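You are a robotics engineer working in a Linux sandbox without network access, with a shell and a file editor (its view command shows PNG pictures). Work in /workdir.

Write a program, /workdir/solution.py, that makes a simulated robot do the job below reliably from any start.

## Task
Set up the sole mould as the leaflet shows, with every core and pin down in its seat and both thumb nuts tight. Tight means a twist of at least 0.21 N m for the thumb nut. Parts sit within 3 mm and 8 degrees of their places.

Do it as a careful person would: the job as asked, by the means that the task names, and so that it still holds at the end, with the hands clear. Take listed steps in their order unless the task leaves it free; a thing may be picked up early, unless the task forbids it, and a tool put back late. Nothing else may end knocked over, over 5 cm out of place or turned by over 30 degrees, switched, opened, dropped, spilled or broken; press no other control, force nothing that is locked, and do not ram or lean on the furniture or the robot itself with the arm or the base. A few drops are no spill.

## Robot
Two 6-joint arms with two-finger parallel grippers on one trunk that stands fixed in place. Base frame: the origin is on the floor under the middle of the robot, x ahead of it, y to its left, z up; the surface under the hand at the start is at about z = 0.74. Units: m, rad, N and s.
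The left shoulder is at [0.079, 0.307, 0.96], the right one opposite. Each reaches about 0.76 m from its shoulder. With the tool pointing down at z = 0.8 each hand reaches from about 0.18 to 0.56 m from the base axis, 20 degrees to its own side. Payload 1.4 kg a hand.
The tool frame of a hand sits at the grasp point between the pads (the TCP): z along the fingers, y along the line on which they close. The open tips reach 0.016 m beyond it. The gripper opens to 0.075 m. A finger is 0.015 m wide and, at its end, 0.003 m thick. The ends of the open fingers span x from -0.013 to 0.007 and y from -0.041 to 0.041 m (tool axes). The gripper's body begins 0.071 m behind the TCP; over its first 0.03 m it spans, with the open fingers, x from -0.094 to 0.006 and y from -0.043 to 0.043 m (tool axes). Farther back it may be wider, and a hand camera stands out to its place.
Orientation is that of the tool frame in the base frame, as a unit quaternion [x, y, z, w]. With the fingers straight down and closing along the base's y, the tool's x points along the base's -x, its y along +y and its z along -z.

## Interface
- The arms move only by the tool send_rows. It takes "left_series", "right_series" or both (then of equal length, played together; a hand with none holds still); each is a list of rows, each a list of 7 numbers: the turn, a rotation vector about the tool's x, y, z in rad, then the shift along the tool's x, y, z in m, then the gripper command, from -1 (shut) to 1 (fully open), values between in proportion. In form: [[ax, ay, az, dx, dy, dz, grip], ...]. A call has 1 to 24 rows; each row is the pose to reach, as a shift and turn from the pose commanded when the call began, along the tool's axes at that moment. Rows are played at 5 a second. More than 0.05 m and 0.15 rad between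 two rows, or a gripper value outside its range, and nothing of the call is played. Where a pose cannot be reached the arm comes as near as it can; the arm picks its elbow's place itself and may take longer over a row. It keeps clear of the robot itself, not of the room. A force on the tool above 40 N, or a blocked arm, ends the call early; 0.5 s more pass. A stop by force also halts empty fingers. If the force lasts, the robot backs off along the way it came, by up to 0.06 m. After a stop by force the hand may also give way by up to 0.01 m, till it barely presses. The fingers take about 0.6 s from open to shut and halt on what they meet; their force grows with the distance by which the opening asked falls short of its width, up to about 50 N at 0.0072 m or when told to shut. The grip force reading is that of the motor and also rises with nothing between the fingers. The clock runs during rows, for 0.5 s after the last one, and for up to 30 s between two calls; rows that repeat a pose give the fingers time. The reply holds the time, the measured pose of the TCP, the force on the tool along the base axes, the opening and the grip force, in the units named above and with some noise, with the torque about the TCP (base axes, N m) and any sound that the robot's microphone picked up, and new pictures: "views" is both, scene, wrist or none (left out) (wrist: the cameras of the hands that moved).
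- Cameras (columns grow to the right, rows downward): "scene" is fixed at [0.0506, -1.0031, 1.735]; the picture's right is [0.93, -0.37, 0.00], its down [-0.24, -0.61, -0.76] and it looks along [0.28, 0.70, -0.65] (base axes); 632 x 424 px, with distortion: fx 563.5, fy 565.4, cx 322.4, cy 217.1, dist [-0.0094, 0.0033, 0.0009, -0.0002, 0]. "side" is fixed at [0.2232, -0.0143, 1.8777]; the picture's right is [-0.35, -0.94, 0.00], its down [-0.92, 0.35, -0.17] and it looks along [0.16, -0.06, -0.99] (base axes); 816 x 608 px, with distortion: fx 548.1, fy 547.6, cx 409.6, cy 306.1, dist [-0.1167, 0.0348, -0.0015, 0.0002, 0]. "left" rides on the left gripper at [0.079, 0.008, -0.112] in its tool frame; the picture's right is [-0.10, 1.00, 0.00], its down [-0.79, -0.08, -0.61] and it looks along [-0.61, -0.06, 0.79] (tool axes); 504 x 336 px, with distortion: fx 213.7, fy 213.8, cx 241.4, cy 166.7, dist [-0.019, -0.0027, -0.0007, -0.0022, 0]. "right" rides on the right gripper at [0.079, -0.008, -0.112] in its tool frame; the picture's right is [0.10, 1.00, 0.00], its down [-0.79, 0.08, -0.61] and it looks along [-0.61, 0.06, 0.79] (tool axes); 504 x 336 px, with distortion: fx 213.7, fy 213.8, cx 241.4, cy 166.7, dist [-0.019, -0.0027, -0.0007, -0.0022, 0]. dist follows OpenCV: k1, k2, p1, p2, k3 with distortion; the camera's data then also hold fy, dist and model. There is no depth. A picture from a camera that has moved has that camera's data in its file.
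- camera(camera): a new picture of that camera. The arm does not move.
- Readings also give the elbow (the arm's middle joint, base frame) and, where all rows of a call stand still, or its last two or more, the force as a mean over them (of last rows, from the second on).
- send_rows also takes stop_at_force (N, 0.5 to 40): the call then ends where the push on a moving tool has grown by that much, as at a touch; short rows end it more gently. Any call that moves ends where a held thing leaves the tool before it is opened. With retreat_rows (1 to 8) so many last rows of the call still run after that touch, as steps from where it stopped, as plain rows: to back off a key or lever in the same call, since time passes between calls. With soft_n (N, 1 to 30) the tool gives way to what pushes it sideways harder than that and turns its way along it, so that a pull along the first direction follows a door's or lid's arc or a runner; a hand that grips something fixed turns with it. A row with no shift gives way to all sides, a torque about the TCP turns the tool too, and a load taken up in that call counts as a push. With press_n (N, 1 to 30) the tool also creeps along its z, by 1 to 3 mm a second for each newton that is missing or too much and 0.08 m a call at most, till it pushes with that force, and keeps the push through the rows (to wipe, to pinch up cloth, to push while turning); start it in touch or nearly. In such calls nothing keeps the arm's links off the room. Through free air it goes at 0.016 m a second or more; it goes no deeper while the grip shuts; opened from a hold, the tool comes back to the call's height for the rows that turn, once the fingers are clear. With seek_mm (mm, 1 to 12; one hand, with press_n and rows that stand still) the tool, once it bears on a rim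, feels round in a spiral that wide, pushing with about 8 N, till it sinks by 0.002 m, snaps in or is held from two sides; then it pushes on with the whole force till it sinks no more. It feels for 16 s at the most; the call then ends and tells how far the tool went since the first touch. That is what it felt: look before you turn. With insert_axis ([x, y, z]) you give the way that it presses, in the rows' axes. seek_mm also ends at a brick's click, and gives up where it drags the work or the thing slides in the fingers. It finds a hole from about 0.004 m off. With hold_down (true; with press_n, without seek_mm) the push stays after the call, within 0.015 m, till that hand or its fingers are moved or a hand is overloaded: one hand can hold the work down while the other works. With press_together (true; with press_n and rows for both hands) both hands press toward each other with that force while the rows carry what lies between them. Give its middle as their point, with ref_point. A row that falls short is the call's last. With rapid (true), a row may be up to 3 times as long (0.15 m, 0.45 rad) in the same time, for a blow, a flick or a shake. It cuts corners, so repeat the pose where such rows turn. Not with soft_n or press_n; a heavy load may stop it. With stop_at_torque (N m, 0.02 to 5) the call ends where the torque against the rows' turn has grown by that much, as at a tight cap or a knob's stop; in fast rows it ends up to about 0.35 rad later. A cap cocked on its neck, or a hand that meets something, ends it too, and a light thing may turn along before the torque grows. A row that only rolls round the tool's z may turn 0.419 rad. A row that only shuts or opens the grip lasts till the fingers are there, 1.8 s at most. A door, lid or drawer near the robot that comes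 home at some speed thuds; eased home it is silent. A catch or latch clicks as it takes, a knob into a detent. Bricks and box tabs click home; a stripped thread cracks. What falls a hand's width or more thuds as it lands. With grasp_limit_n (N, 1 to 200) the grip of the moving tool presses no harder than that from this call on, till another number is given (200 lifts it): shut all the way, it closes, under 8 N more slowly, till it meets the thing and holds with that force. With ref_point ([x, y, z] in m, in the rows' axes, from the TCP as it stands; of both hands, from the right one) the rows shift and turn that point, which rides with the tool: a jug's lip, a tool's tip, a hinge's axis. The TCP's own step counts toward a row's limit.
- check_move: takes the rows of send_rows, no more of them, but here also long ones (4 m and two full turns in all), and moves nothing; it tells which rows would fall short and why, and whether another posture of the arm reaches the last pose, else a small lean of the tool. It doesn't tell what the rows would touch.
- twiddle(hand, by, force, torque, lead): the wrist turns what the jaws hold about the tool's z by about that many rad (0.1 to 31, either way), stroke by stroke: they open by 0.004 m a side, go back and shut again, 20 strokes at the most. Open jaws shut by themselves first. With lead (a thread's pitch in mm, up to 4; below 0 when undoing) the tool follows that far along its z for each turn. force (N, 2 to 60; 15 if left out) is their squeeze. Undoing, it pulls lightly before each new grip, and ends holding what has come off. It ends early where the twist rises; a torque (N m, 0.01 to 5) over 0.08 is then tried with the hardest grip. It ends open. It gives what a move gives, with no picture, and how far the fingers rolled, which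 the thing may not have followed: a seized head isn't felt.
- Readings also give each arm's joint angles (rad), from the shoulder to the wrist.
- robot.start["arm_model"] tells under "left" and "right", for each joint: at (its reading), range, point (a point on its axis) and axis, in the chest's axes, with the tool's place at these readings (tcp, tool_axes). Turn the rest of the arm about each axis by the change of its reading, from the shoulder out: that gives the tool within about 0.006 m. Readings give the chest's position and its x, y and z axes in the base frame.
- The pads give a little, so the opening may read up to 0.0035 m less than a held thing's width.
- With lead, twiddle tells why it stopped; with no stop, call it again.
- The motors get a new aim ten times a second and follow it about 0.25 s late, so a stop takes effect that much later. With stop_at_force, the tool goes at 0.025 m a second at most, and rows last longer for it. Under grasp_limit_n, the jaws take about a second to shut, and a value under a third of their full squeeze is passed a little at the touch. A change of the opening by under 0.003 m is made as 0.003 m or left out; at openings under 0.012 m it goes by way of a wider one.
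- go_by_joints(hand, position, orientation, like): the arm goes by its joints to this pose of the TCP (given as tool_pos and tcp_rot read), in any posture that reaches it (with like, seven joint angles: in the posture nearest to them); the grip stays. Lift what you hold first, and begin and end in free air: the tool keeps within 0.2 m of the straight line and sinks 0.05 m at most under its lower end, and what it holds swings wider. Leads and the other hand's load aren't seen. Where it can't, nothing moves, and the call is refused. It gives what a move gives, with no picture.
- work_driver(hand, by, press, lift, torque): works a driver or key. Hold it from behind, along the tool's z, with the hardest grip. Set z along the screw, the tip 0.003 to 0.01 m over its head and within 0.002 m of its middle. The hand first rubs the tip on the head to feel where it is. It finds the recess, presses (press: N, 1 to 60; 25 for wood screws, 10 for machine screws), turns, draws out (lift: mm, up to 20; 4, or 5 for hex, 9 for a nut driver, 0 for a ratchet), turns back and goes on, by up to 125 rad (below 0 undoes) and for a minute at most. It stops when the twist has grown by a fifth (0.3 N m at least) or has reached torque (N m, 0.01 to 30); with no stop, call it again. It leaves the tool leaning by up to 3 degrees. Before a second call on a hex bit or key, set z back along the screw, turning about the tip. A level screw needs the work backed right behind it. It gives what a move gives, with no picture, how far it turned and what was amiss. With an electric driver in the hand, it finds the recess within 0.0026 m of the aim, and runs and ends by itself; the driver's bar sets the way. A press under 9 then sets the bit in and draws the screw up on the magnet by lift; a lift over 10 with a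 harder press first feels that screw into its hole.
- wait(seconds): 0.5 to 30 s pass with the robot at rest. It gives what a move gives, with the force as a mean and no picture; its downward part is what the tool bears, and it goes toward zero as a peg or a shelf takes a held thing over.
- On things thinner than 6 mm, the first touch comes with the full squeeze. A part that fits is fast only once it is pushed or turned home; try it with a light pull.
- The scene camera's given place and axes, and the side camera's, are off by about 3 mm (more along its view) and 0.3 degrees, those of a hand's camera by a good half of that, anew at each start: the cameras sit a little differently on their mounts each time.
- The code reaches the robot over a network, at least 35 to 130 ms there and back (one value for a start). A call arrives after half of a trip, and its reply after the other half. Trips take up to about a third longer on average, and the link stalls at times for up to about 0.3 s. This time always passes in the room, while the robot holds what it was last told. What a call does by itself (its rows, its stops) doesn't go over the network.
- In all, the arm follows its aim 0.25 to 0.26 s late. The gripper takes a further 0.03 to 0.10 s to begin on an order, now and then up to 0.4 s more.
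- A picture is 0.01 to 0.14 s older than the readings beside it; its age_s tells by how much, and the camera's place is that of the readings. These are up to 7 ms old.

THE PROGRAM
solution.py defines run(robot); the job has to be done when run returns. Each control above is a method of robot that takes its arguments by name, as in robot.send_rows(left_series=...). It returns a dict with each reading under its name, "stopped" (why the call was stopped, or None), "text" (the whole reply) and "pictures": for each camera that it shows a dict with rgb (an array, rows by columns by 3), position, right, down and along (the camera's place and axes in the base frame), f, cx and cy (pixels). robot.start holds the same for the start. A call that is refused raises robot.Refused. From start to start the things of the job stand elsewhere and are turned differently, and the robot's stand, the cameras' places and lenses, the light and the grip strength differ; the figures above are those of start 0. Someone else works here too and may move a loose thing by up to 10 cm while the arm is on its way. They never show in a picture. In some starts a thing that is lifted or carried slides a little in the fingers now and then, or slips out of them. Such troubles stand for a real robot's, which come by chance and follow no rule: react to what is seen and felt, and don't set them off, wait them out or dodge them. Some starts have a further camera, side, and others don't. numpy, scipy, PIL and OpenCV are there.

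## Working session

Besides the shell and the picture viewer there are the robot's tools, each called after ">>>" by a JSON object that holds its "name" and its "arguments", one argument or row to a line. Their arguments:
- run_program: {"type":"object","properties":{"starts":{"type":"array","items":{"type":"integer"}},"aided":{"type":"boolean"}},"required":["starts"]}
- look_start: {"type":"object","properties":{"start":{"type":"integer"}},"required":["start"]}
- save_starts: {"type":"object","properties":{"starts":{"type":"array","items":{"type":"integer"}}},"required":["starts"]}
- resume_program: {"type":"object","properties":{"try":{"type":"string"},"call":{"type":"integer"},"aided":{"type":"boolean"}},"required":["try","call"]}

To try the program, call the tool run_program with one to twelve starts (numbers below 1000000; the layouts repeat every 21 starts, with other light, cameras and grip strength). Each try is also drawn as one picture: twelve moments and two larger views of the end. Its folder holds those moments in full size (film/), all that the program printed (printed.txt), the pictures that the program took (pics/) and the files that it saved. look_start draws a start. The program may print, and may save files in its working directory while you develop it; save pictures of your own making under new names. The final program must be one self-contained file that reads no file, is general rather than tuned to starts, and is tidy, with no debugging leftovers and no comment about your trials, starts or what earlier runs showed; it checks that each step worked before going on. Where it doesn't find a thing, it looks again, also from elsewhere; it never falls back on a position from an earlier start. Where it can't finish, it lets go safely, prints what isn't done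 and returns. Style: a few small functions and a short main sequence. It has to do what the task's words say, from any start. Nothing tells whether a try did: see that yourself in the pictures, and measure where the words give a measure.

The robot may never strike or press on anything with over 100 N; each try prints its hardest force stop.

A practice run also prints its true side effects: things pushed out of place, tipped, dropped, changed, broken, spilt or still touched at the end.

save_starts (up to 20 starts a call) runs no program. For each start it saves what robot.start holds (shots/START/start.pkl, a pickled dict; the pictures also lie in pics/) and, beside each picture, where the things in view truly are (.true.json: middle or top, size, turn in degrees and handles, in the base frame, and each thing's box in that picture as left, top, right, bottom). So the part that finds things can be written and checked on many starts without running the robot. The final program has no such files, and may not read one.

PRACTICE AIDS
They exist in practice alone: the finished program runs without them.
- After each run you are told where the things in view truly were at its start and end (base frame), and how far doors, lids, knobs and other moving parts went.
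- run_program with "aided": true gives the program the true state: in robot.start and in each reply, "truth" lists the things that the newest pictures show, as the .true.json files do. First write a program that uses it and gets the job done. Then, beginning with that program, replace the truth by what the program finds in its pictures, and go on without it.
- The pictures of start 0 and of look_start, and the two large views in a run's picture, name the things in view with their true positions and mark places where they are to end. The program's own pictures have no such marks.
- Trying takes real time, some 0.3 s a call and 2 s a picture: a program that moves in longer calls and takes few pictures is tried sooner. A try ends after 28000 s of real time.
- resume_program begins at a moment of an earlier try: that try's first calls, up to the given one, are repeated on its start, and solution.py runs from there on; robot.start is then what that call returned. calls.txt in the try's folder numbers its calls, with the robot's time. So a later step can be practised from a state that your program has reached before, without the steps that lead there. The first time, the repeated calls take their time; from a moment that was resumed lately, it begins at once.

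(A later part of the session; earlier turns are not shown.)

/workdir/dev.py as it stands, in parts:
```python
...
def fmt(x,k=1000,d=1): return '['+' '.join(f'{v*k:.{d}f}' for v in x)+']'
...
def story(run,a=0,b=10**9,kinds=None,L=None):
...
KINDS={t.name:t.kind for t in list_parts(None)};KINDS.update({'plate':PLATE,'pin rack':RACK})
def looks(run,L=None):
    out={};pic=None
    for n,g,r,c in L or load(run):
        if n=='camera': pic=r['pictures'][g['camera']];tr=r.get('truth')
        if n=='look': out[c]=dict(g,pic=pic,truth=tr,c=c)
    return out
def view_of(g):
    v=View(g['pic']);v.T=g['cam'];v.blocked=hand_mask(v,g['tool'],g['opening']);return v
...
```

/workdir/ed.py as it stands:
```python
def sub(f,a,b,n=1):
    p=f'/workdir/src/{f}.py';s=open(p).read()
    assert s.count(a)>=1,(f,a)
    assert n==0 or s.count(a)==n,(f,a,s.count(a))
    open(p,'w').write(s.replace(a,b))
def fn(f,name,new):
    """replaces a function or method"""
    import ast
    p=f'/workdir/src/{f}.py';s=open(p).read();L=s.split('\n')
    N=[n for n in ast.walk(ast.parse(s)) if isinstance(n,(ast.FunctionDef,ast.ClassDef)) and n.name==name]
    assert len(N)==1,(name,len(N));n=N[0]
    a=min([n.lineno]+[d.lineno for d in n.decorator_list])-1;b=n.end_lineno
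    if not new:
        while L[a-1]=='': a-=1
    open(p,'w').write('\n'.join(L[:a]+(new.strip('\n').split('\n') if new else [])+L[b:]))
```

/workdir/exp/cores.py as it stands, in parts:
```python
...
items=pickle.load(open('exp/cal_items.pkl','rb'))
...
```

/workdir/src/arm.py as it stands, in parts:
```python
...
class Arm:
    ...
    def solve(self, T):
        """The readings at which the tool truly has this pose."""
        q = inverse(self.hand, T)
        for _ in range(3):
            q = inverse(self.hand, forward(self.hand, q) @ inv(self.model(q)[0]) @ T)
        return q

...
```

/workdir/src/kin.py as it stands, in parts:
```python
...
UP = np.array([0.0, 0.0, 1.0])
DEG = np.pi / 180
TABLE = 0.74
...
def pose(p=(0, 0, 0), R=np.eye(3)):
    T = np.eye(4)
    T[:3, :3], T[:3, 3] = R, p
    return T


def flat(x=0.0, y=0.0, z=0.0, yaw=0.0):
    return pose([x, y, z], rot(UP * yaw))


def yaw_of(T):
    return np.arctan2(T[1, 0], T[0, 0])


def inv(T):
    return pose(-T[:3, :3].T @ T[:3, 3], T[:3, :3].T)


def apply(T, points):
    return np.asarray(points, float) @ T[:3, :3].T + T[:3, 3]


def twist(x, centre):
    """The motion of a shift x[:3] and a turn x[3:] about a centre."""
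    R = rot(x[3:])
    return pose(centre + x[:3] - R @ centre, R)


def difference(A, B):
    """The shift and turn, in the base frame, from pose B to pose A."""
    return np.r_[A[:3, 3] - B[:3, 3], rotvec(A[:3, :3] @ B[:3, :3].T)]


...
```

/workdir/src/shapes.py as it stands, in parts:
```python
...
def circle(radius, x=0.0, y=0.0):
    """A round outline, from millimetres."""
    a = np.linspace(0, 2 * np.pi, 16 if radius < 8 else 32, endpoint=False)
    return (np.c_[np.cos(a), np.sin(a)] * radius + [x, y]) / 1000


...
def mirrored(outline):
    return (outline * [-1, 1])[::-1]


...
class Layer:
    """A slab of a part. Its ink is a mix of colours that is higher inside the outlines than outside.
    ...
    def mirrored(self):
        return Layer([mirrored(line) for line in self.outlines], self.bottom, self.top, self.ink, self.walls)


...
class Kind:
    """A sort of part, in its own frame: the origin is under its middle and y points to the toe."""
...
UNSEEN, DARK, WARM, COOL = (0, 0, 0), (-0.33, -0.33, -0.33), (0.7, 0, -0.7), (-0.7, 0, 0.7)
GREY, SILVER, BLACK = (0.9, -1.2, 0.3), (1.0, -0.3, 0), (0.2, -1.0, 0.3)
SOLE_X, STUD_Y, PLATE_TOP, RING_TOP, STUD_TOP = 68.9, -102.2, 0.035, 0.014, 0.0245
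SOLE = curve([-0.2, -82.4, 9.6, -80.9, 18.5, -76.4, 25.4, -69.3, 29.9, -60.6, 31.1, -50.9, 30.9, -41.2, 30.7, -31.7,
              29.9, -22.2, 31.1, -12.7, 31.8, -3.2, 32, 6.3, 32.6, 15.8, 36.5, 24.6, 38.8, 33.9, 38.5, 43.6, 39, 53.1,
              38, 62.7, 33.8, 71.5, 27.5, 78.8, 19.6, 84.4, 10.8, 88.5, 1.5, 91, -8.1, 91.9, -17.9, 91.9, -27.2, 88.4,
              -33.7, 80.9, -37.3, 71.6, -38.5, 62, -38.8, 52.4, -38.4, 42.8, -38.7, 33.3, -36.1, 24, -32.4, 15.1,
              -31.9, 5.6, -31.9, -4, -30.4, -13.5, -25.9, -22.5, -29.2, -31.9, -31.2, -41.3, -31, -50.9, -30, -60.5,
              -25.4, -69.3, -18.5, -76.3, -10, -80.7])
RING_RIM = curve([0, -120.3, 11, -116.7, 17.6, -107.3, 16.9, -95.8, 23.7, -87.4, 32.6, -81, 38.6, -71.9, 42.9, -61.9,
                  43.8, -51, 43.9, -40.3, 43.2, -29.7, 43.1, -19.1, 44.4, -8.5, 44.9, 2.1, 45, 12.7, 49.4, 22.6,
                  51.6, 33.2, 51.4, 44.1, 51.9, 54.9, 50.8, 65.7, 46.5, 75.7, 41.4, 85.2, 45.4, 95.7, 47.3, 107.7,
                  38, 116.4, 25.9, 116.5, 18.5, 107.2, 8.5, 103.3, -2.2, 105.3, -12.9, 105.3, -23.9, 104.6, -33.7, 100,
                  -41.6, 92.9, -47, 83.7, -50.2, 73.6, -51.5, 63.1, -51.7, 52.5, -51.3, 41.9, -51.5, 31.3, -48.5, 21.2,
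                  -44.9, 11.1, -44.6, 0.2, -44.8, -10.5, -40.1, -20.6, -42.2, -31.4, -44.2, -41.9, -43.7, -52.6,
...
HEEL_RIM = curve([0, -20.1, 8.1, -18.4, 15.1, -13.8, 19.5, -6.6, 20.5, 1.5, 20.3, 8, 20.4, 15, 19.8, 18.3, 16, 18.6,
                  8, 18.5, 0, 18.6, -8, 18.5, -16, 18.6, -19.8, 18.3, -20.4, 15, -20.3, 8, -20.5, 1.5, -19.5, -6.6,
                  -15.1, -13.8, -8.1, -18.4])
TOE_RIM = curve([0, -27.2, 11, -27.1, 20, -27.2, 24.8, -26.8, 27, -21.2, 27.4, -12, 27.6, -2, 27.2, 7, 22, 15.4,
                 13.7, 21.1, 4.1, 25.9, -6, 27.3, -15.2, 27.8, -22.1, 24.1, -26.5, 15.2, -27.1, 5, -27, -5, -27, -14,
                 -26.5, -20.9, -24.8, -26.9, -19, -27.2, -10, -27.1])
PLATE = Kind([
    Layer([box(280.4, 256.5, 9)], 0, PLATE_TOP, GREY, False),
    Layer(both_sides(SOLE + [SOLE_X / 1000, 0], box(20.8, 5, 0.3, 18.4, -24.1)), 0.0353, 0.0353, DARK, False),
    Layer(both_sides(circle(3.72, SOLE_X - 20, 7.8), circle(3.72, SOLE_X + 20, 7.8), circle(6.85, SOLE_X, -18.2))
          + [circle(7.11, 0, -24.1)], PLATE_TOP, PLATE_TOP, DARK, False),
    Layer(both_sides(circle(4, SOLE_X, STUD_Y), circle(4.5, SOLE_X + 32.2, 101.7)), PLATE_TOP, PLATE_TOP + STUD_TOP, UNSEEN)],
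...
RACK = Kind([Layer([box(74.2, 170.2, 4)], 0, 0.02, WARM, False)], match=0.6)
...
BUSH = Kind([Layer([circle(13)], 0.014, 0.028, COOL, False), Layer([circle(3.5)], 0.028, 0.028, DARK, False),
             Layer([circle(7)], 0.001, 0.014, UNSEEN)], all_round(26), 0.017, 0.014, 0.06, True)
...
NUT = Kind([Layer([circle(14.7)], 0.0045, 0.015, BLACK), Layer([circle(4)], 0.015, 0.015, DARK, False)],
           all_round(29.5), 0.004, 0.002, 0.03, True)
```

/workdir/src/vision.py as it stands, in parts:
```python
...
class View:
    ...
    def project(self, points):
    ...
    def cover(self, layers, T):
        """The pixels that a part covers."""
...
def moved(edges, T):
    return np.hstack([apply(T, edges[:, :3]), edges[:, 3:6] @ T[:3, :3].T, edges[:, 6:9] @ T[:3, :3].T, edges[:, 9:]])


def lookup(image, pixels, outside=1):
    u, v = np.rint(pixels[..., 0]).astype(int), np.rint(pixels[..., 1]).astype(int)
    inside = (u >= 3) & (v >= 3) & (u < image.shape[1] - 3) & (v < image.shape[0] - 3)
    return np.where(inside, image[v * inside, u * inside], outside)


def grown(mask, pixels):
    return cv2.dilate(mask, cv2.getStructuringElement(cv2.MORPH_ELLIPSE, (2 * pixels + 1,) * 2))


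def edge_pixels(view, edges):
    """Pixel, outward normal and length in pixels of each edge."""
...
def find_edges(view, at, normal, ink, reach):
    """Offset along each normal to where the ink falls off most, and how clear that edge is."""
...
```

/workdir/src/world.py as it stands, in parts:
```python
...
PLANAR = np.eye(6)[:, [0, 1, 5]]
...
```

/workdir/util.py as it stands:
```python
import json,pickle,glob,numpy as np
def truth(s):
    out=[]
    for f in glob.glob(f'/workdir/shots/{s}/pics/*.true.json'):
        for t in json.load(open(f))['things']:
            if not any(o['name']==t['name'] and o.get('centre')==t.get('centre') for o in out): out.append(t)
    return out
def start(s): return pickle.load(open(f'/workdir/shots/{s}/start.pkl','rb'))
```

View /workdir/start0/pics/000_side.png

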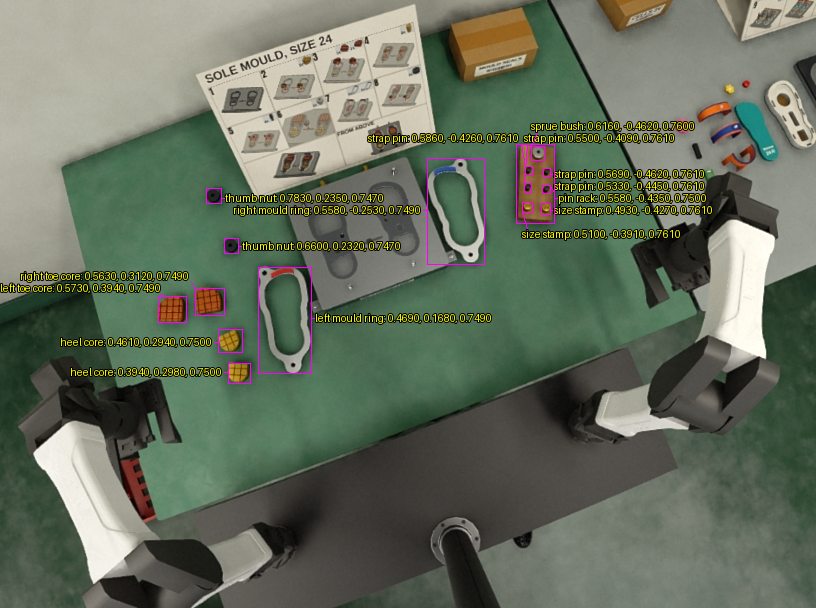

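```bash
cd /workdir; python3 - <<'E'
exec(open('dev.py').read())
for t in truth(0): print({k:v for k,v in t.items() if k!='box'})
E
cat exp/ring.py | head -80; cat exp/ba.py | head -80; sed -n 1,40p runs/009_start4/printed.txt
```

```text
{'name': 'heel core', 'centre': [0.394, 0.298, 0.75], 'size': [0.041, 0.038, 0.021], 'yaw': -113.0, 'tilt': 0, 'foot_top_z': [0.74, 0.761]}
{'name': 'left toe core', 'centre': [0.573, 0.394, 0.749], 'size': [0.055, 0.054, 0.019], 'yaw': -110.0, 'tilt': 0, 'foot_top_z': [0.74, 0.759]}
{'name': 'size stamp', 'centre': [0.51, -0.391, 0.761], 'size': [0.017, 0.017, 0.029], 'yaw': -115.0, 'tilt': 0, 'foot_top_z': [0.746, 0.775]}
{'name': 'strap pin', 'centre': [0.55, -0.409, 0.761], 'size': [0.012, 0.012, 0.03], 'yaw': -115.0, 'tilt': 0, 'foot_top_z': [0.746, 0.776]}
{'name': 'strap pin', 'centre': [0.533, -0.445, 0.761], 'size': [0.012, 0.012, 0.03], 'yaw': -115.0, 'tilt': 0, 'foot_top_z': [0.746, 0.776]}
{'name': 'left mould ring', 'centre': [0.469, 0.168, 0.749], 'size': [0.102, 0.234, 0.018], 'yaw': -100.0, 'tilt': 0, 'foot_top_z': [0.74, 0.758]}
{'name': 'heel core', 'centre': [0.461, 0.294, 0.75], 'size': [0.041, 0.038, 0.021], 'yaw': -86.0, 'tilt': 0, 'foot_top_z': [0.74, 0.761]}
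{'name': 'right toe core', 'centre': [0.563, 0.312, 0.749], 'size': [0.055, 0.054, 0.019], 'yaw': -101.0, 'tilt': 0, 'foot_top_z': [0.74, 0.759]}
{'name': 'size stamp', 'centre': [0.493, -0.427, 0.761], 'size': [0.017, 0.017, 0.029], 'yaw': -115.0, 'tilt': 0, 'foot_top_z': [0.746, 0.775]}
{'name': 'strap pin', 'centre': [0.586, -0.426, 0.761], 'size': [0.012, 0.012, 0.03], 'yaw': -115.0, 'tilt': 0, 'foot_top_z': [0.746, 0.776]}
{'name': 'strap pin', 'centre': [0.569, -0.462, 0.761], 'size': [0.012, 0.012, 0.03], 'yaw': -115.0, 'tilt': 0, 'foot_top_z': [0.746, 0.776]}
{'name': 'right mould ring', 'centre': [0.558, -0.253, 0.749], 'size': [0.103, 0.234, 0.018], 'yaw': -97.0, 'tilt': 0, 'foot_top_z': [0.74, 0.758]}
{'name': 'sprue bush', 'centre': [0.616, -0.462, 0.76], 'size': [0.026, 0.026, 0.028], 'yaw': -115.0, 'tilt': 0, 'foot_top_z': [0.746, 0.774]}
{'name': 'thumb nut', 'centre': [0.66, 0.232, 0.747], 'size': [0.03, 0.03, 0.015], 'yaw': -95.0, 'tilt': 0, 'foot_top_z': [0.74, 0.755]}
{'name': 'thumb nut', 'centre': [0.783, 0.235, 0.747], 'size': [0.03, 0.03, 0.015], 'yaw': -55.0, 'tilt': 0, 'foot_top_z': [0.74, 0.755]}
{'name': 'pin rack', 'centre': [0.558, -0.435, 0.75], 'size': [0.074, 0.17, 0.02], 'yaw': -115.0, 'tilt': 0, 'foot_top_z': [0.74, 0.76]}
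__name__='x'
exec(open('exp/cores.py').read())
SOLE=np.reshape([68.7,-82.4,78.5,-80.9,87.4,-76.4,94.3,-69.3,98.8,-60.6,100.0,-50.9,99.8,-41.2,99.6,-31.7,98.8,-22.2,100.0,-12.7,100.7,-3.2,100.9,6.3,101.5,15.8,105.4,24.6,107.7,33.9,107.4,43.6,107.9,53.1,106.9,62.7,102.7,71.5,96.4,78.8,88.5,84.4,79.7,88.5,70.4,91.0,60.8,91.9,51.0,91.9,41.7,88.4,35.2,80.9,31.6,71.6,30.4,62.0,30.1,52.4,30.5,42.8,30.2,33.3,32.8,24.0,36.5,15.1,37.0,5.6,37.0,-4.0,38.5,-13.5,43.0,-22.5,39.7,-31.9,37.7,-41.3,37.9,-50.9,38.9,-60.5,43.5,-69.3,50.4,-76.3,58.9,-80.7],(-1,2))-[68.9,0]
px=np.array([(1681,975),(1720,962),(1745,925),(1752,880),(1790,835),(1825,795),(1848,750),(1853,700),(1850,600),(1852,510),(1858,450),(1875,395),(1882,320),(1878,240),(1862,200),(1848,165),(1855,120),(1858,80),(1840,48),(1805,37),(1770,48),(1740,75),(1700,86),(1640,82),(1580,87),(1525,115),(1488,170),(1472,240),(1470,320),(1472,390),(1485,440),(1497,490),(1500,550),(1514,598),(1506,660),(1505,730),(1520,790),(1560,835),(1603,872),(1613,920),(1638,960)])
O=resample((px-[1681,907])*[1,-1]/4+[0,-102],10.5);NO=normals(O)
def ring(th):
    z,d,sy,sr,dx,dy,dr=th[:7]/1000
    s=curve(SOLE,4);s=(s+normals(s)*d)[::-1];o=curve(O+NO*th[7:,None],4)
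    return both(lambda m:Shape(([m(o),m(s),m(circle(sr,(0,sy),12)[::-1]),m(circle(dr,(dx,dy),12)[::-1])],0,z,RED,False)))
th=np.r_[15,0,-102,4.5,31.6,99.5,5,np.zeros(len(O))]
for it in items:
    it['tr']=[dict(t,centre=list(np.array(t['centre'])+rot([0,0,t['yaw']*DEG])@[0,0.0022,0])) if 'ring' in t['name'] else t for t in it['tr']]
its=collect('ring',ring(th),0.35,0.4,200);print(len(its))
for it in its:
    if it['plate']:
        sp=np.diag([.003,.003,.0004,.002,.002,.02]);it['x']=np.linalg.solve(sp,it['spread']@it['x']);it['spread']=sp
th,sd=ba(its,lambda t:shape_model(ring(t)),th,np.r_[3,1,3,1,3,3,1,np.ones(len(O))*2],(4,3,2,2,1.5));print(th.round(1),sd.round(2));print((O+NO*th[7:,None]).round(1).ravel().tolist())
print(np.array([it['spread']@it['x'] for it in its]).mean(0)*1000,np.array([it['spread']@it['x'] for it in its]).std(0)*1000,np.sort([it['share'] for it in its]).round(2))
ims=show(its,ring(th),0.11,5)
def rack(th):
    W,L,h,x1,y1,x2,y2,y3,y4,r1,h1,r2,h2,r3,h3,r4=th/1000
    return both(lambda m:Shape(([box(W,L,0.004,20)],0,h,WARM,False),([circle(r1,(s*x1,y1),20) for s in(1,-1)],h,h1,WARM,True),([circle(r2,(s*x2,y),16) for s in (1,-1) for y in(y2,y3)],h,h2,-WARM,True),([circle(r3,(0,y4))],h,h3,-WARM,False),([circle(r4,(0,y4),12)],h3,h3,DARK,False)))
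th=np.array([74,170,20,20,-62,20,-18,21,64,8.5,35,6,36,13,34,3.5])
its=collect('rack',rack(th),0.35,0.4,200);print(len(its))
th,sd=ba(its,lambda t:shape_model(rack(t)),th,np.r_[1,1,.05,np.ones(13)*2],(4,3,2,2,1.5));print(th.round(1),sd.round(2))
print(np.array([it['spread']@it['x'] for it in its]).mean(0)*1000,np.array([it['spread']@it['x'] for it in its]).std(0)*1000,np.sort([it['share'] for it in its]).round(2))
ims+=show(its,rack(th),0.08,5)
PT=pose(np.load('exp/plate_th.npy')[-3:]/1000)@pose([0.579,-0.05,0.7765],rot([0,0,-np.pi/2]));print(PT[:3,3])
for P in ([(68.9,-102),(-68.9,-102)],[(100.5,99.5),(-100.5,99.5)]):
    out=[]
    for it in items:
        if it['plate']:
            for p in P:
                c=apply(PT,np.r_[p,0]/1000);d=it['v'].T[:3,3]-c;r=np.linalg.norm(d);u=it['v'].project(np.array([c,c+[0,0,.035]]))
                if (lookup(grown(it['blocked'],8),u)==0).all() and apply(inv(it['v'].T),c)[2]>.05: out.append((r/np.hypot(d[0],d[1])*r,it,c,d))
    out.sort(key=lambda o:o[0])
    for _,it,c,d in out[:5]:
        x=np.cross(UP,d);x/=np.linalg.norm(x);im=gam(ortho(it['v'],pose(c,np.c_[x,UP,np.cross(x,UP)]),(-0.036,0.036),(-0.022,0.05),0.0002),0.8)[:360,:360].copy();im[::50,::4]=255,0,0;im[::4,30::50]=255,0,0;ims.append(im)
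save('a',grid(ims,5))
from dev import *
def ba(items,build,theta,sig_theta,reaches,free=None,verbose=True,reg=None):
    """items: dicts with v (view), blocked, group (id), centre, spread, T. build(theta,item,idx)->edges in world (before correction).
    groups share a pose correction."""
    theta=np.array(theta,float);th0=theta.copy()
    G={}
    for it in items: G.setdefault(it['group'],it.get('x',np.zeros(it['spread'].shape[1])))
    for reach in reaches:
        nt=len(theta);H=np.diag(1/np.array(sig_theta)**2*np.ones(nt));g=-H@(theta-th0)
        if reg is not None: H=H+reg;g=g-reg@(theta-th0)
        models=[build(theta)]+[build(theta+d) for d in np.eye(nt)*0.01]
        blocks={};res=[]
        for it in items:
            v=it['v'];x=G[it['group']];C=twist(it['spread']@x,it['centre'])
            E0,idx=models[0](it,C,None)
            at,nr,size=edge_pixels(v,E0);use=(lookup(it['blocked'],at)==0)&(apply(inv(v.T),E0[:,:3])[:,2]>0.03)
            if use.sum()<6: continue
            idx=idx[use];E0=E0[use];at=at[use];nr=nr[use];size=np.minimum(size[use],4)
            off,cl=find_edges(v,at,nr,E0[:,9:],reach,it['blocked'])
            w=size*cl/(1+(off/(reach/2.5))**2)**2*it.get('w',1)
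            Jp=np.stack([((v.project(apply(twist(d,it['centre']),E0[:,:3]))-at)*nr).sum(1) for d in np.eye(6)*1e-5],1)*1e5@it['spread']
            Jt=np.stack([((v.project(m(it,C,idx))-at)*nr).sum(1) for m in models[1:]],1)*100
            b=blocks.setdefault(it['group'],[np.eye(len(x)),np.zeros((len(x),nt)),-x.copy()])
            b[0]+=Jp.T*w@Jp;b[1]+=Jp.T*w@Jt;b[2]+=Jp.T@(w*off);H+=Jt.T*w@Jt;g+=Jt.T@(w*off)
            res.append(np.abs(off[cl>0.3]));it['share']=np.mean((cl>0.2)&(np.abs(off)<0.9));it['med']=np.median(np.abs(off[cl>0.3]))
        for b in blocks.values():
            K=np.linalg.inv(b[0]);H-=b[1].T@K@b[1];g-=b[1].T@K@b[2]
        dt=np.linalg.solve(H,g);theta+=dt
        for k,b in blocks.items(): G[k]=G[k]+np.linalg.solve(b[0],b[2]-b[1]@dt)
        if verbose: print(reach,'median',np.median(np.concatenate(res)).round(3),'step',np.abs(dt).max().round(3))
    for it in items: it['x']=G[it['group']];it['C']=twist(it['spread']@it['x'],it['centre'])
    return theta,np.sqrt(np.diag(np.linalg.inv(H)))
def shape_model(shape):
    def f(it,C,idx):
        sh=shape[it['kind']] if isinstance(shape,dict) else shape
        T=C@it['T']
        if idx is None: return sh.edges(it['v'],T),sh.visible(it['v'],T)
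        return apply(T,sh.samples[idx,:3])
    return f
```

```bash
cd /workdir; python3 - <<'E'
exec(open('dev.py').read())
for r in ['009_start4','009_start6','009_start12']:
    print(r);story(r,kinds='plan trouble')
E
```

```text
009_start4
27 trouble thing=left heel core text=no grip reaches it
27 trouble thing=left heel core text=no grip reaches it
27 trouble thing=left heel core text=no grip reaches it
27 trouble thing=left heel core text=no grip reaches it
27 trouble thing=right heel core text=no grip reaches it
27 trouble thing=right heel core text=no grip reaches it
27 trouble thing=right heel core text=no grip reaches it
27 trouble thing=right heel core text=no grip reaches it
27 trouble thing=left toe core text=no grip reaches it
27 trouble thing=left toe core text=no grip reaches it
27 trouble thing=left toe core text=no grip reaches it
27 trouble thing=left toe core text=no grip reaches it
27 trouble thing=right toe core text=no grip reaches it
27 trouble thing=right toe core text=no grip reaches it
27 trouble thing=right toe core text=no grip reaches it
27 trouble thing=right toe core text=no grip reaches it
31 plan left size stamp right lean 37 head 165 cost 2.6 True
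33 trouble thing=left size stamp text=it is not where it was
33 plan left size stamp right lean 28 head 120 cost 1.7 True
75 plan right size stamp right lean 16 head 90 cost 0.8 True
117 plan left strap pin of the left sole right lean 34 head 30 cost 2.2 True
123 trouble thing=left strap pin of the left sole text=it is not where it was
127 plan left strap pin of the left sole right lean 37 head 90 cost 2.2 True
174 plan right strap pin of the left sole right lean 31 head 45 cost 1.8 True
224 plan left strap pin of the right sole right lean -20 head 315 cost 1.0 True
276 plan right strap pin of the right sole right lean -20 head 315 cost 0.9 True
326 plan sprue bush right lean 22 head 60 cost 1.2 True
366 plan left ring left lean 22 head 94 cost 1.2 True
429 plan right ring right lean 25 head 86 cost 1.5 True
473 plan left thumb nut left lean 31 head 165 cost 1.9 True
531 plan right thumb nut left lean 31 head 105 cost 1.9 True
009_start6
30 trouble thing=left heel core text=no grip reaches it
30 trouble thing=left heel core text=no grip reaches it
30 trouble thing=left heel core text=no grip reaches it
30 trouble thing=left heel core text=no grip reaches it
34 trouble thing=right heel core text=no grip reaches it
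34 trouble thing=right heel core text=no grip reaches it
34 trouble thing=right heel core text=no grip reaches it
34 trouble thing=right heel core text=no grip reaches it
34 trouble thing=left toe core text=no grip reaches it
34 trouble thing=left toe core text=no grip reaches it
34 trouble thing=left toe core text=no grip reaches it
34 trouble thing=left toe core text=no grip reaches it
34 trouble thing=right toe core text=no grip reaches it
34 trouble thing=right toe core text=no grip reaches it
34 trouble thing=right toe core text=no grip reaches it
34 trouble thing=right toe core text=no grip reaches it
38 plan left size stamp right lean 31 head 105 cost 1.8 True
73 plan right size stamp right lean 16 head 90 cost 1.0 True
121 plan left strap pin of the left sole right lean 37 head 30 cost 2.4 True
125 trouble thing=left strap pin of the left sole text=it is not where it was
130 plan left strap pin of the left sole right lean 37 head 30 cost 2.4 True
132 trouble thing=left strap pin of the left sole text=it is not where it was
136 plan left strap pin of the left sole right lean 37 head 225 cost 2.4 True
140 trouble thing=left strap pin of the left sole text=it is not where it was
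140 plan left strap pin of the left sole right lean 37 head 30 cost 2.4 True
145 trouble thing=left strap pin of the left sole text=it is not where it was
150 plan right strap pin of the left sole right lean 34 head 45 cost 2.0 True
156 trouble thing=right strap pin of the left sole text=it is not where it was
179 plan right strap pin of the left sole right lean 34 head 45 cost 2.0 True
185 trouble thing=right strap pin of the left sole text=it is not where it was
208 plan right strap pin of the left sole right lean 34 head 45 cost 2.0 True
214 trouble thing=right strap pin of the left sole text=it is not where it was
237 plan right strap pin of the left sole right lean 34 head 45 cost 2.0 True
243 trouble thing=right strap pin of the left sole text=it is not where it was
266 plan left strap pin of the right sole right lean 25 head 45 cost 1.4 True
311 plan right strap pin of the right sole right lean 22 head 45 cost 1.3 True
363 plan sprue bush right lean 25 head 45 cost 1.5 True
411 plan left ring left lean 25 head 94 cost 1.4 True
416 trouble thing=left ring text=it is not where it was
416 plan left ring left lean 25 head 94 cost 1.5 True
460 plan right ring right lean 16 head 86 cost 0.8 True
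501 plan left thumb nut left lean 40 head 75 cost 2.5 True
559 plan right thumb nut left lean 34 head 105 cost 2.2 True
561 trouble thing=right thumb nut text=it is not where it was
567 plan right thumb nut left lean 34 head 30 cost 2.2 True
569 trouble thing=right thumb nut text=it is not where it was
572 plan right thumb nut left lean 37 head 30 cost 2.5 True
574 trouble thing=right thumb nut text=it is not where it was
574 plan right thumb nut left lean 34 head 105 cost 2.1 True
009_start12
27 trouble thing=left heel core text=no grip reaches it
27 trouble thing=left heel core text=no grip reaches it
27 trouble thing=left heel core text=no grip reaches it
27 trouble thing=left heel core text=no grip reaches it
30 trouble thing=right heel core text=no grip reaches it
30 trouble thing=right heel core text=no grip reaches it
30 trouble thing=right heel core text=no grip reaches it
30 trouble thing=right heel core text=no grip reaches it
30 trouble thing=left toe core text=no grip reaches it
30 trouble thing=left toe core text=no grip reaches it
30 trouble thing=left toe core text=no grip reaches it
30 trouble thing=left toe core text=no grip reaches it
30 trouble thing=right toe core text=no grip reaches it
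30 trouble thing=right toe core text=no grip reaches it
30 trouble thing=right toe core text=no grip reaches it
30 trouble thing=right toe core text=no grip reaches it
34 plan left size stamp right lean -20 head 30 cost 0.8 False
40 trouble thing=left size stamp text=it is not where it was
40 plan left size stamp right lean 28 head 120 cost 1.6 True
47 trouble thing=left size stamp text=it is not where it was
69 plan left size stamp right lean -20 head 30 cost 0.8 False
75 trouble thing=left size stamp text=it is not where it was
75 plan left size stamp right lean 28 head 120 cost 1.6 True
82 trouble thing=left size stamp text=it is not where it was
86 plan right size stamp right lean -17 head 210 cost 0.7 True
129 plan left strap pin of the left sole right lean 34 head 120 cost 2.1 True
173 plan right strap pin of the left sole right lean 31 head 120 cost 1.7 True
227 plan left strap pin of the right sole right lean -20 head 210 cost 1.0 True
291 plan right strap pin of the right sole right lean -20 head 0 cost 0.8 True
358 STOPPED stopped in row 4 (right hand): the force on the tool passed its limit at 40 N (the readings are from after the stop); the commanded pose is now the measured one
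359 trouble thing=right strap pin of the right sole text=the right arm stopped: stopped in row 4 (right hand): the force on the tool passed its limit at 40 N (the readings are from after the stop); the commanded pose is now the measured one
397 trouble thing=right strap pin of the right sole text=it is nowhere to be seen
433 trouble thing=right strap pin of the right sole text=it is nowhere to be seen
469 trouble thing=right strap pin of the right sole text=it is nowhere to be seen
469 plan sprue bush right lean -20 head 210 cost 0.9 True
508 plan left ring left lean 25 head 94 cost 1.4 True
558 plan right ring right lean 13 head 86 cost 0.8 True
598 plan left thumb nut left lean 31 head 75 cost 1.8 True
648 plan right thumb nut left lean 40 head 105 cost 2.5 True
```

```bash
cd /workdir; python3 - <<'E'
from ed import *
sub('shapes','68.9, -102.2, 0.035, 0.014, 0.0245','68.9, -102.2, 0.032, 0.014, 0.0245')
sub('shapes','0.0353, 0.0353, DARK','PLATE_TOP, PLATE_TOP, DARK')
E
cat > exp/ba2.py <<'E'
exec(open('/workdir/dev.py').read())
import scipy.sparse as sp
from scipy.sparse.linalg import spsolve
def gather(runs,every=1):
    items=[]
    for r in runs:
        LK=looks(r);last=None
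        for c,g in LK.items():
            if last is not None and np.abs(difference(g['cam'],last)).max()<0.008: continue
            last=g['cam'];items.append(dict(g,run=r,v=view_of(g)))
    return items[::every]
def ba(items,build,th,sig,reaches,prior_cam=(0.004,0.01)):
    """items[i]['use']: list of (name, key, T); key None = fixed pose"""
    th=np.array(th,float);th0=th.copy();sig=np.array(sig,float)*np.ones(len(th))
    keys={}
    for it in items:
        for n,k,T in it['use']:
            if k is not None: keys.setdefault(k,T)
    kid={k:i for i,k in enumerate(keys)};nt=len(th);nk=len(keys)
    for reach in reaches:
        M=[build(th)]+[build(th+d) for d in np.eye(nt)*0.01]
        N=nt+3*nk;H=np.zeros((N,N));gr=np.zeros(N);H[:nt,:nt]=np.diag(1/sig**2);gr[:nt]=-(th-th0)/sig**2
        H[nt:,nt:]+=np.diag(np.tile([1/0.01**2,1/0.01**2,1/0.05**2],nk));back=[];res={}
        for it in items:
            v=it['v'];eye=v.T[:3,3];Hc=np.diag(np.repeat(1/np.array(prior_cam)**2,3));gc=np.zeros(6);Hx=np.zeros((6,N))
            covers={n:grown(v.cover(M[0][n].layers,keys[k] if k is not None else T),2) for n,k,T in it['use']}
            covers.update({n:grown(v.cover(M[0][n].layers,T),3) for n,T in it.get('block',[])})
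            for n,k,T in it['use']:
                if k is not None: T=keys[k]
                skip={n,'plate' if T[2,3]>0.752 else '','pin rack' if T[2,3]>0.743 else ''}
                for li,layer in enumerate(M[0][n].layers):
                    if layer.ink==UNSEEN: continue
                    s=layer.samples;ray=apply(inv(T),eye)-s[:,:3]
                    idx=np.flatnonzero(((ray*s[:,12:15]).sum(1)>0)!=((ray*s[:,15:]).sum(1)>0))
                    mask=v.blocked+sum((m for o,m in covers.items() if o not in skip),0*v.blocked)
                    oth=[o for o in M[0][n].layers if o is not layer and o.walls]
                    if layer.walls and oth: mask=mask+v.cover(oth,T)
                    idx=idx[lookup(mask,v.project(apply(T,s[idx,:3])))==0]
                    if len(idx)<3: continue
                    E=moved(s[idx,:12],T);at,nr,size=edge_pixels(v,E);off,cl=find_edges(v,at,nr,E[:,9:],reach)
                    w=size*cl/(1+(off/(reach/2.5))**2)**2/4
                    slope=((v.project(E[:,:3]+np.eye(3)[:,None]*1e-5)-at)*nr).sum(2).T*1e5
                    Jc=-np.c_[slope,np.cross(E[:,:3]-eye,slope)];J=np.zeros((len(E),N))
                    for j in range(nt): J[:,j]=((apply(T,M[j+1][n].layers[li].samples[idx,:3])-E[:,:3])*slope).sum(1)*100
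                    if k is not None: J[:,nt+3*kid[k]:nt+3*kid[k]+3]=np.c_[slope[:,:2],np.cross(E[:,:3]-T[:3,3],slope)[:,2]]
                    Hc+=Jc.T*w@Jc;gc+=Jc.T@(w*off);Hx+=Jc.T*w@J;H+=J.T*w@J;gr+=J.T@(w*off)
                    res.setdefault((id(M[0][n].layers) and n.split(' of')[0].replace('left ','').replace('right ',''),li),[]).append(np.c_[off,cl])
            K=np.linalg.inv(Hc);H-=Hx.T@K@Hx;gr-=Hx.T@K@gc;back.append((K,Hx,gc))
        d=np.linalg.solve(H,gr);th+=d[:nt]
        for k,i in kid.items(): keys[k]=twist(PLANAR@d[nt+3*i:nt+3*i+3],keys[k][:3,3])@keys[k]
        for it,(K,Hx,gc) in zip(items,back): v=it['v'];v.T=twist(K@(gc-Hx@d),v.T[:3,3])@v.T
        print(reach,'step',np.abs(d[:nt]).max().round(3),flush=True)
    for k,r in res.items():
        r=np.vstack(r);print(k,len(r),'clear %.2f med %.2f mad %.2f'%((r[:,1]>0.2).mean(),np.median(r[r[:,1]>0.2,0]),np.median(np.abs(r[r[:,1]>0.2,0]))))
    return th,np.sqrt(np.diag(np.linalg.inv(H))[:nt]),keys
E
cat > exp/geo1.py <<'E'
exec(open('/workdir/exp/ba2.py').read())
items=gather(['009_start4','009_start6','009_start12'],2);print(len(items))
PT=flat(0.579,-0.05,TABLE,-np.pi/2)
for it in items:
    C=pose(UP*-0.003)@PT@inv(it['things']['plate']) if 'plate' in it['things'] else np.eye(4)
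    it['v'].T=C@it['v'].T;it['use']=[];it['block']=[]
    nr=sum(0.743<T[2,3]<0.749 for T in it['things'].values())
    for n,T in it['things'].items():
        T=pose(UP*0.003)@C@T
        if n=='plate': it['use'].append((n,None,PT))
        elif n!=it['held'] and T[2,3]<0.749 and (n in it['seen'] or T[2,3]>0.743 and 'pin rack' in it['seen']): it['use'].append((n,(it['run'],n,nr if T[2,3]>0.743 or 'rack' in n else 0),T))
        else: it['block'].append((n,T))
items=[it for it in items if len(it['seen'])>=1 and it['c']>8]
names='ringz rings soles heels toes racks rackz nutr nutz nutb stampr stampb pinr pinb bushr solez heelb toeb pinsh stampsh'.split()
th=[12,100,100,100,100,100,20,14.7,15,4.5,8.2,14,5.7,14,13,32,3,3,4,6.8]
def build(th):
    p=dict(zip(names,th));K=dict(KINDS)
    ring=Kind([Layer([RING_RIM*p['rings']/100,SOLE[::-1]*p['soles']/100,circle(4.6,0,STUD_Y)[::-1],circle(5.2,32.2,101.7)[::-1]],0,p['ringz']/1000,SILVER,False)])
    toe=Kind([Layer([TOE_RIM*p['toes']/100],p['toeb']/1000,0.019,WARM)])
    D={'heel':Kind([Layer([HEEL_RIM*p['heels']/100],p['heelb']/1000,0.021,WARM)]),'right toe':toe,'left toe':toe.mirrored(),'right ring':ring,'left ring':ring.mirrored(),
     'rack':Kind([Layer([RACK.layers[0].outlines[0]*p['racks']/100],0,p['rackz']/1000,WARM,False)]),
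     'nut':Kind([Layer([circle(14.7)*p['nutr']/14.7],p['nutb']/1000,p['nutz']/1000,BLACK),NUT.layers[1]]),
     'stamp':Kind([Layer([circle(8.2)*p['stampr']/8.2],p['stampb']/1000,0.029,WARM),Layer([circle(p['stampsh'])],0.001,0.014,UNSEEN)]),
     'strap':Kind([Layer([circle(p['pinr'])],p['pinb']/1000,0.03,COOL),Layer([circle(p['pinsh'])],0.001,0.014,UNSEEN)]),
     'bush':Kind([Layer([circle(p['bushr'])],0.014,0.028,COOL,False),*BUSH.layers[1:]]),
     'plate':Kind([PLATE.layers[0],Layer(PLATE.layers[1].outlines,p['solez']/1000,p['solez']/1000,DARK,False),*PLATE.layers[2:]])}
    for n in K:
        for k in D:
            if k in n: K[n]=D[k]
    return K
th,sd,keys=ba(items,build,th,[3,1,1,2,2,1,1,1,1,2,1,2,1,2,1,1,2,2,1,1],(4,3,2,2,1.5))
for n,a,b in zip(names,th,sd): print(n,round(a,2),round(b,2))
for k,T in keys.items():
    if k[2] in (0,7):
        s=int(k[0].split('start')[1]);o=min(truth(s),key=lambda o:np.linalg.norm(np.array(o['centre'][:2])-T[:2,3])+0.1*(('rack' in o['name'])!=('rack' in k[1])))
        print(k,fmt(T[:3,:3].T@np.r_[np.array(o['centre'][:2])-T[:2,3],0]),round(o['yaw']-yaw_of(T)/DEG,1))
E
time python3 - < exp/geo1.py
```

```text
340
4 step 2.269
3 step 0.489
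2 step 0.275
2 step 0.165
1.5 step 0.205
('plate', 0) 27358 clear 0.66 med -0.01 mad 0.16
('plate', 1) 52446 clear 0.98 med 0.03 mad 0.10
('plate', 2) 7682 clear 0.98 med 0.11 mad 0.24
('ring', 0) 34479 clear 0.94 med 0.07 mad 0.17
('pin rack', 0) 7031 clear 0.96 med 0.02 mad 0.14
('size stamp', 0) 1343 clear 0.65 med -0.02 mad 0.28
('strap pin', 0) 3047 clear 0.89 med -0.02 mad 0.15
('sprue bush', 0) 1596 clear 0.58 med 0.08 mad 0.20
('sprue bush', 1) 808 clear 0.92 med 0.28 mad 0.55
('heel core', 0) 3384 clear 0.94 med -0.01 mad 0.27
('toe core', 0) 7903 clear 0.99 med -0.07 mad 0.20
('thumb nut', 0) 6674 clear 0.92 med 0.00 mad 0.22
('thumb nut', 1) 2357 clear 0.86 med 0.11 mad 0.24
ringz 11.92 0.04
rings 99.67 0.04
soles 99.95 0.05
heels 98.42 0.29
toes 98.3 0.17
racks 100.24 0.18
rackz 20.15 0.13
nutr 14.35 0.05
nutz 14.96 0.09
nutb 3.82 0.13
stampr 8.19 0.06
stampb 16.01 0.71
pinr 5.65 0.03
pinb 14.79 0.2
bushr 13.01 0.04
solez 32.4 0.02
heelb 1.95 0.12
toeb 1.92 0.08
pinsh 4.0 1.0
stampsh 6.8 1.0
('009_start4', 'right ring', 0) [-0.3 -2.1 0.0] 0.1
('009_start4', 'pin rack', np.int64(7)) [-0.4 -0.2 0.0] 0.5
('009_start4', 'left size stamp', np.int64(7)) [0.2 -0.4 0.0] 0.3
('009_start4', 'right size stamp', np.int64(7)) [-0.6 -0.0 0.0] 0.4
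('009_start4', 'left strap pin of the left sole', np.int64(7)) [-0.9 0.2 0.0] 0.3
('009_start4', 'right strap pin of the left sole', np.int64(7)) [-0.1 0.8 0.0] 0.3
('009_start4', 'left strap pin of the right sole', np.int64(7)) [-0.6 0.8 0.0] 0.3
('009_start4', 'right strap pin of the right sole', np.int64(7)) [-1.1 0.4 0.0] 0.1
('009_start4', 'sprue bush', np.int64(7)) [-0.3 1.1 0.0] 0.4
('009_start4', 'left heel core', 0) [-0.6 0.1 0.0] -0.2
('009_start4', 'left toe core', 0) [0.1 0.5 0.0] -0.0
('009_start4', 'right toe core', 0) [0.4 0.7 0.0] -0.5
('009_start4', 'left ring', 0) [0.2 -1.2 0.0] 0.4
('009_start4', 'left thumb nut', 0) [0.3 0.7 0.0] 92.1
('009_start4', 'right thumb nut', 0) [0.2 -0.1 0.0] 27.4
('009_start4', 'pin rack', np.int64(0)) [-0.3 -2.9 0.0] -1.3
('009_start6', 'left toe core', 0) [-0.3 0.4 0.0] 0.4
('009_start6', 'right thumb nut', 0) [0.7 -0.0 0.0] 9.0
('009_start6', 'right ring', 0) [0.6 -2.0 0.0] -0.2
('009_start6', 'pin rack', np.int64(7)) [-0.5 -1.1 0.0] -0.3
('009_start6', 'left size stamp', np.int64(7)) [0.4 -1.8 0.0] -0.1
('009_start6', 'right size stamp', np.int64(7)) [-0.7 -1.8 0.0] -0.1
('009_start6', 'left strap pin of the left sole', np.int64(7)) [-0.8 -0.5 0.0] 0.0
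('009_start6', 'right strap pin of the left sole', np.int64(7)) [-0.6 -2.5 0.0] -0.1
('009_start6', 'left strap pin of the right sole', np.int64(7)) [-0.6 0.5 0.0] -0.0
('009_start6', 'right strap pin of the right sole', np.int64(7)) [-0.2 -1.3 0.0] -0.0
('009_start6', 'sprue bush', np.int64(7)) [-0.5 -0.8 0.0] -0.1
('009_start6', 'right toe core', 0) [0.6 0.3 0.0] -0.1
('009_start6', 'left ring', 0) [-0.3 -1.6 0.0] -0.3
('009_start6', 'left thumb nut', 0) [-0.0 -0.4 0.0] -13.0
('009_start6', 'right heel core', 0) [-0.2 0.1 0.0] -1.7
('009_start12', 'right ring', 0) [-0.4 -1.6 0.0] 0.3
('009_start12', 'pin rack', np.int64(7)) [0.2 -0.3 0.0] -179.6
('009_start12', 'left size stamp', np.int64(7)) [20.9 -0.2 0.0] -179.3
('009_start12', 'right size stamp', np.int64(7)) [-20.2 0.9 0.0] -179.3
('009_start12', 'left strap pin of the left sole', np.int64(7)) [0.2 -1.6 0.0] -179.0
('009_start12', 'right strap pin of the left sole', np.int64(7)) [-0.0 -1.5 0.0] -178.7
('009_start12', 'left strap pin of the right sole', np.int64(7)) [-0.4 -0.9 0.0] -179.5
('009_start12', 'right strap pin of the right sole', np.int64(7)) [-0.7 -0.9 0.0] -179.8
('009_start12', 'sprue bush', np.int64(7)) [-19.6 1.5 0.0] -179.5
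('009_start12', 'right thumb nut', 0) [0.1 -0.2 0.0] 16.9
('009_start12', 'left heel core', 0) [-1.9 -1.6 0.0] -1.4
('009_start12', 'right heel core', 0) [-1.5 0.5 0.0] -0.5
('009_start12', 'right toe core', 0) [-0.7 0.1 0.0] -0.6
('009_start12', 'left toe core', 0) [0.0 0.7 0.0] 0.1
('009_start12', 'left thumb nut', 0) [0.4 -0.9 0.0] 20.1
('009_start12', 'left ring', 0) [-0.2 -2.7 0.0] 0.1
real	0m44.149s
user	1m22.804s
sys	0m1.712s
```

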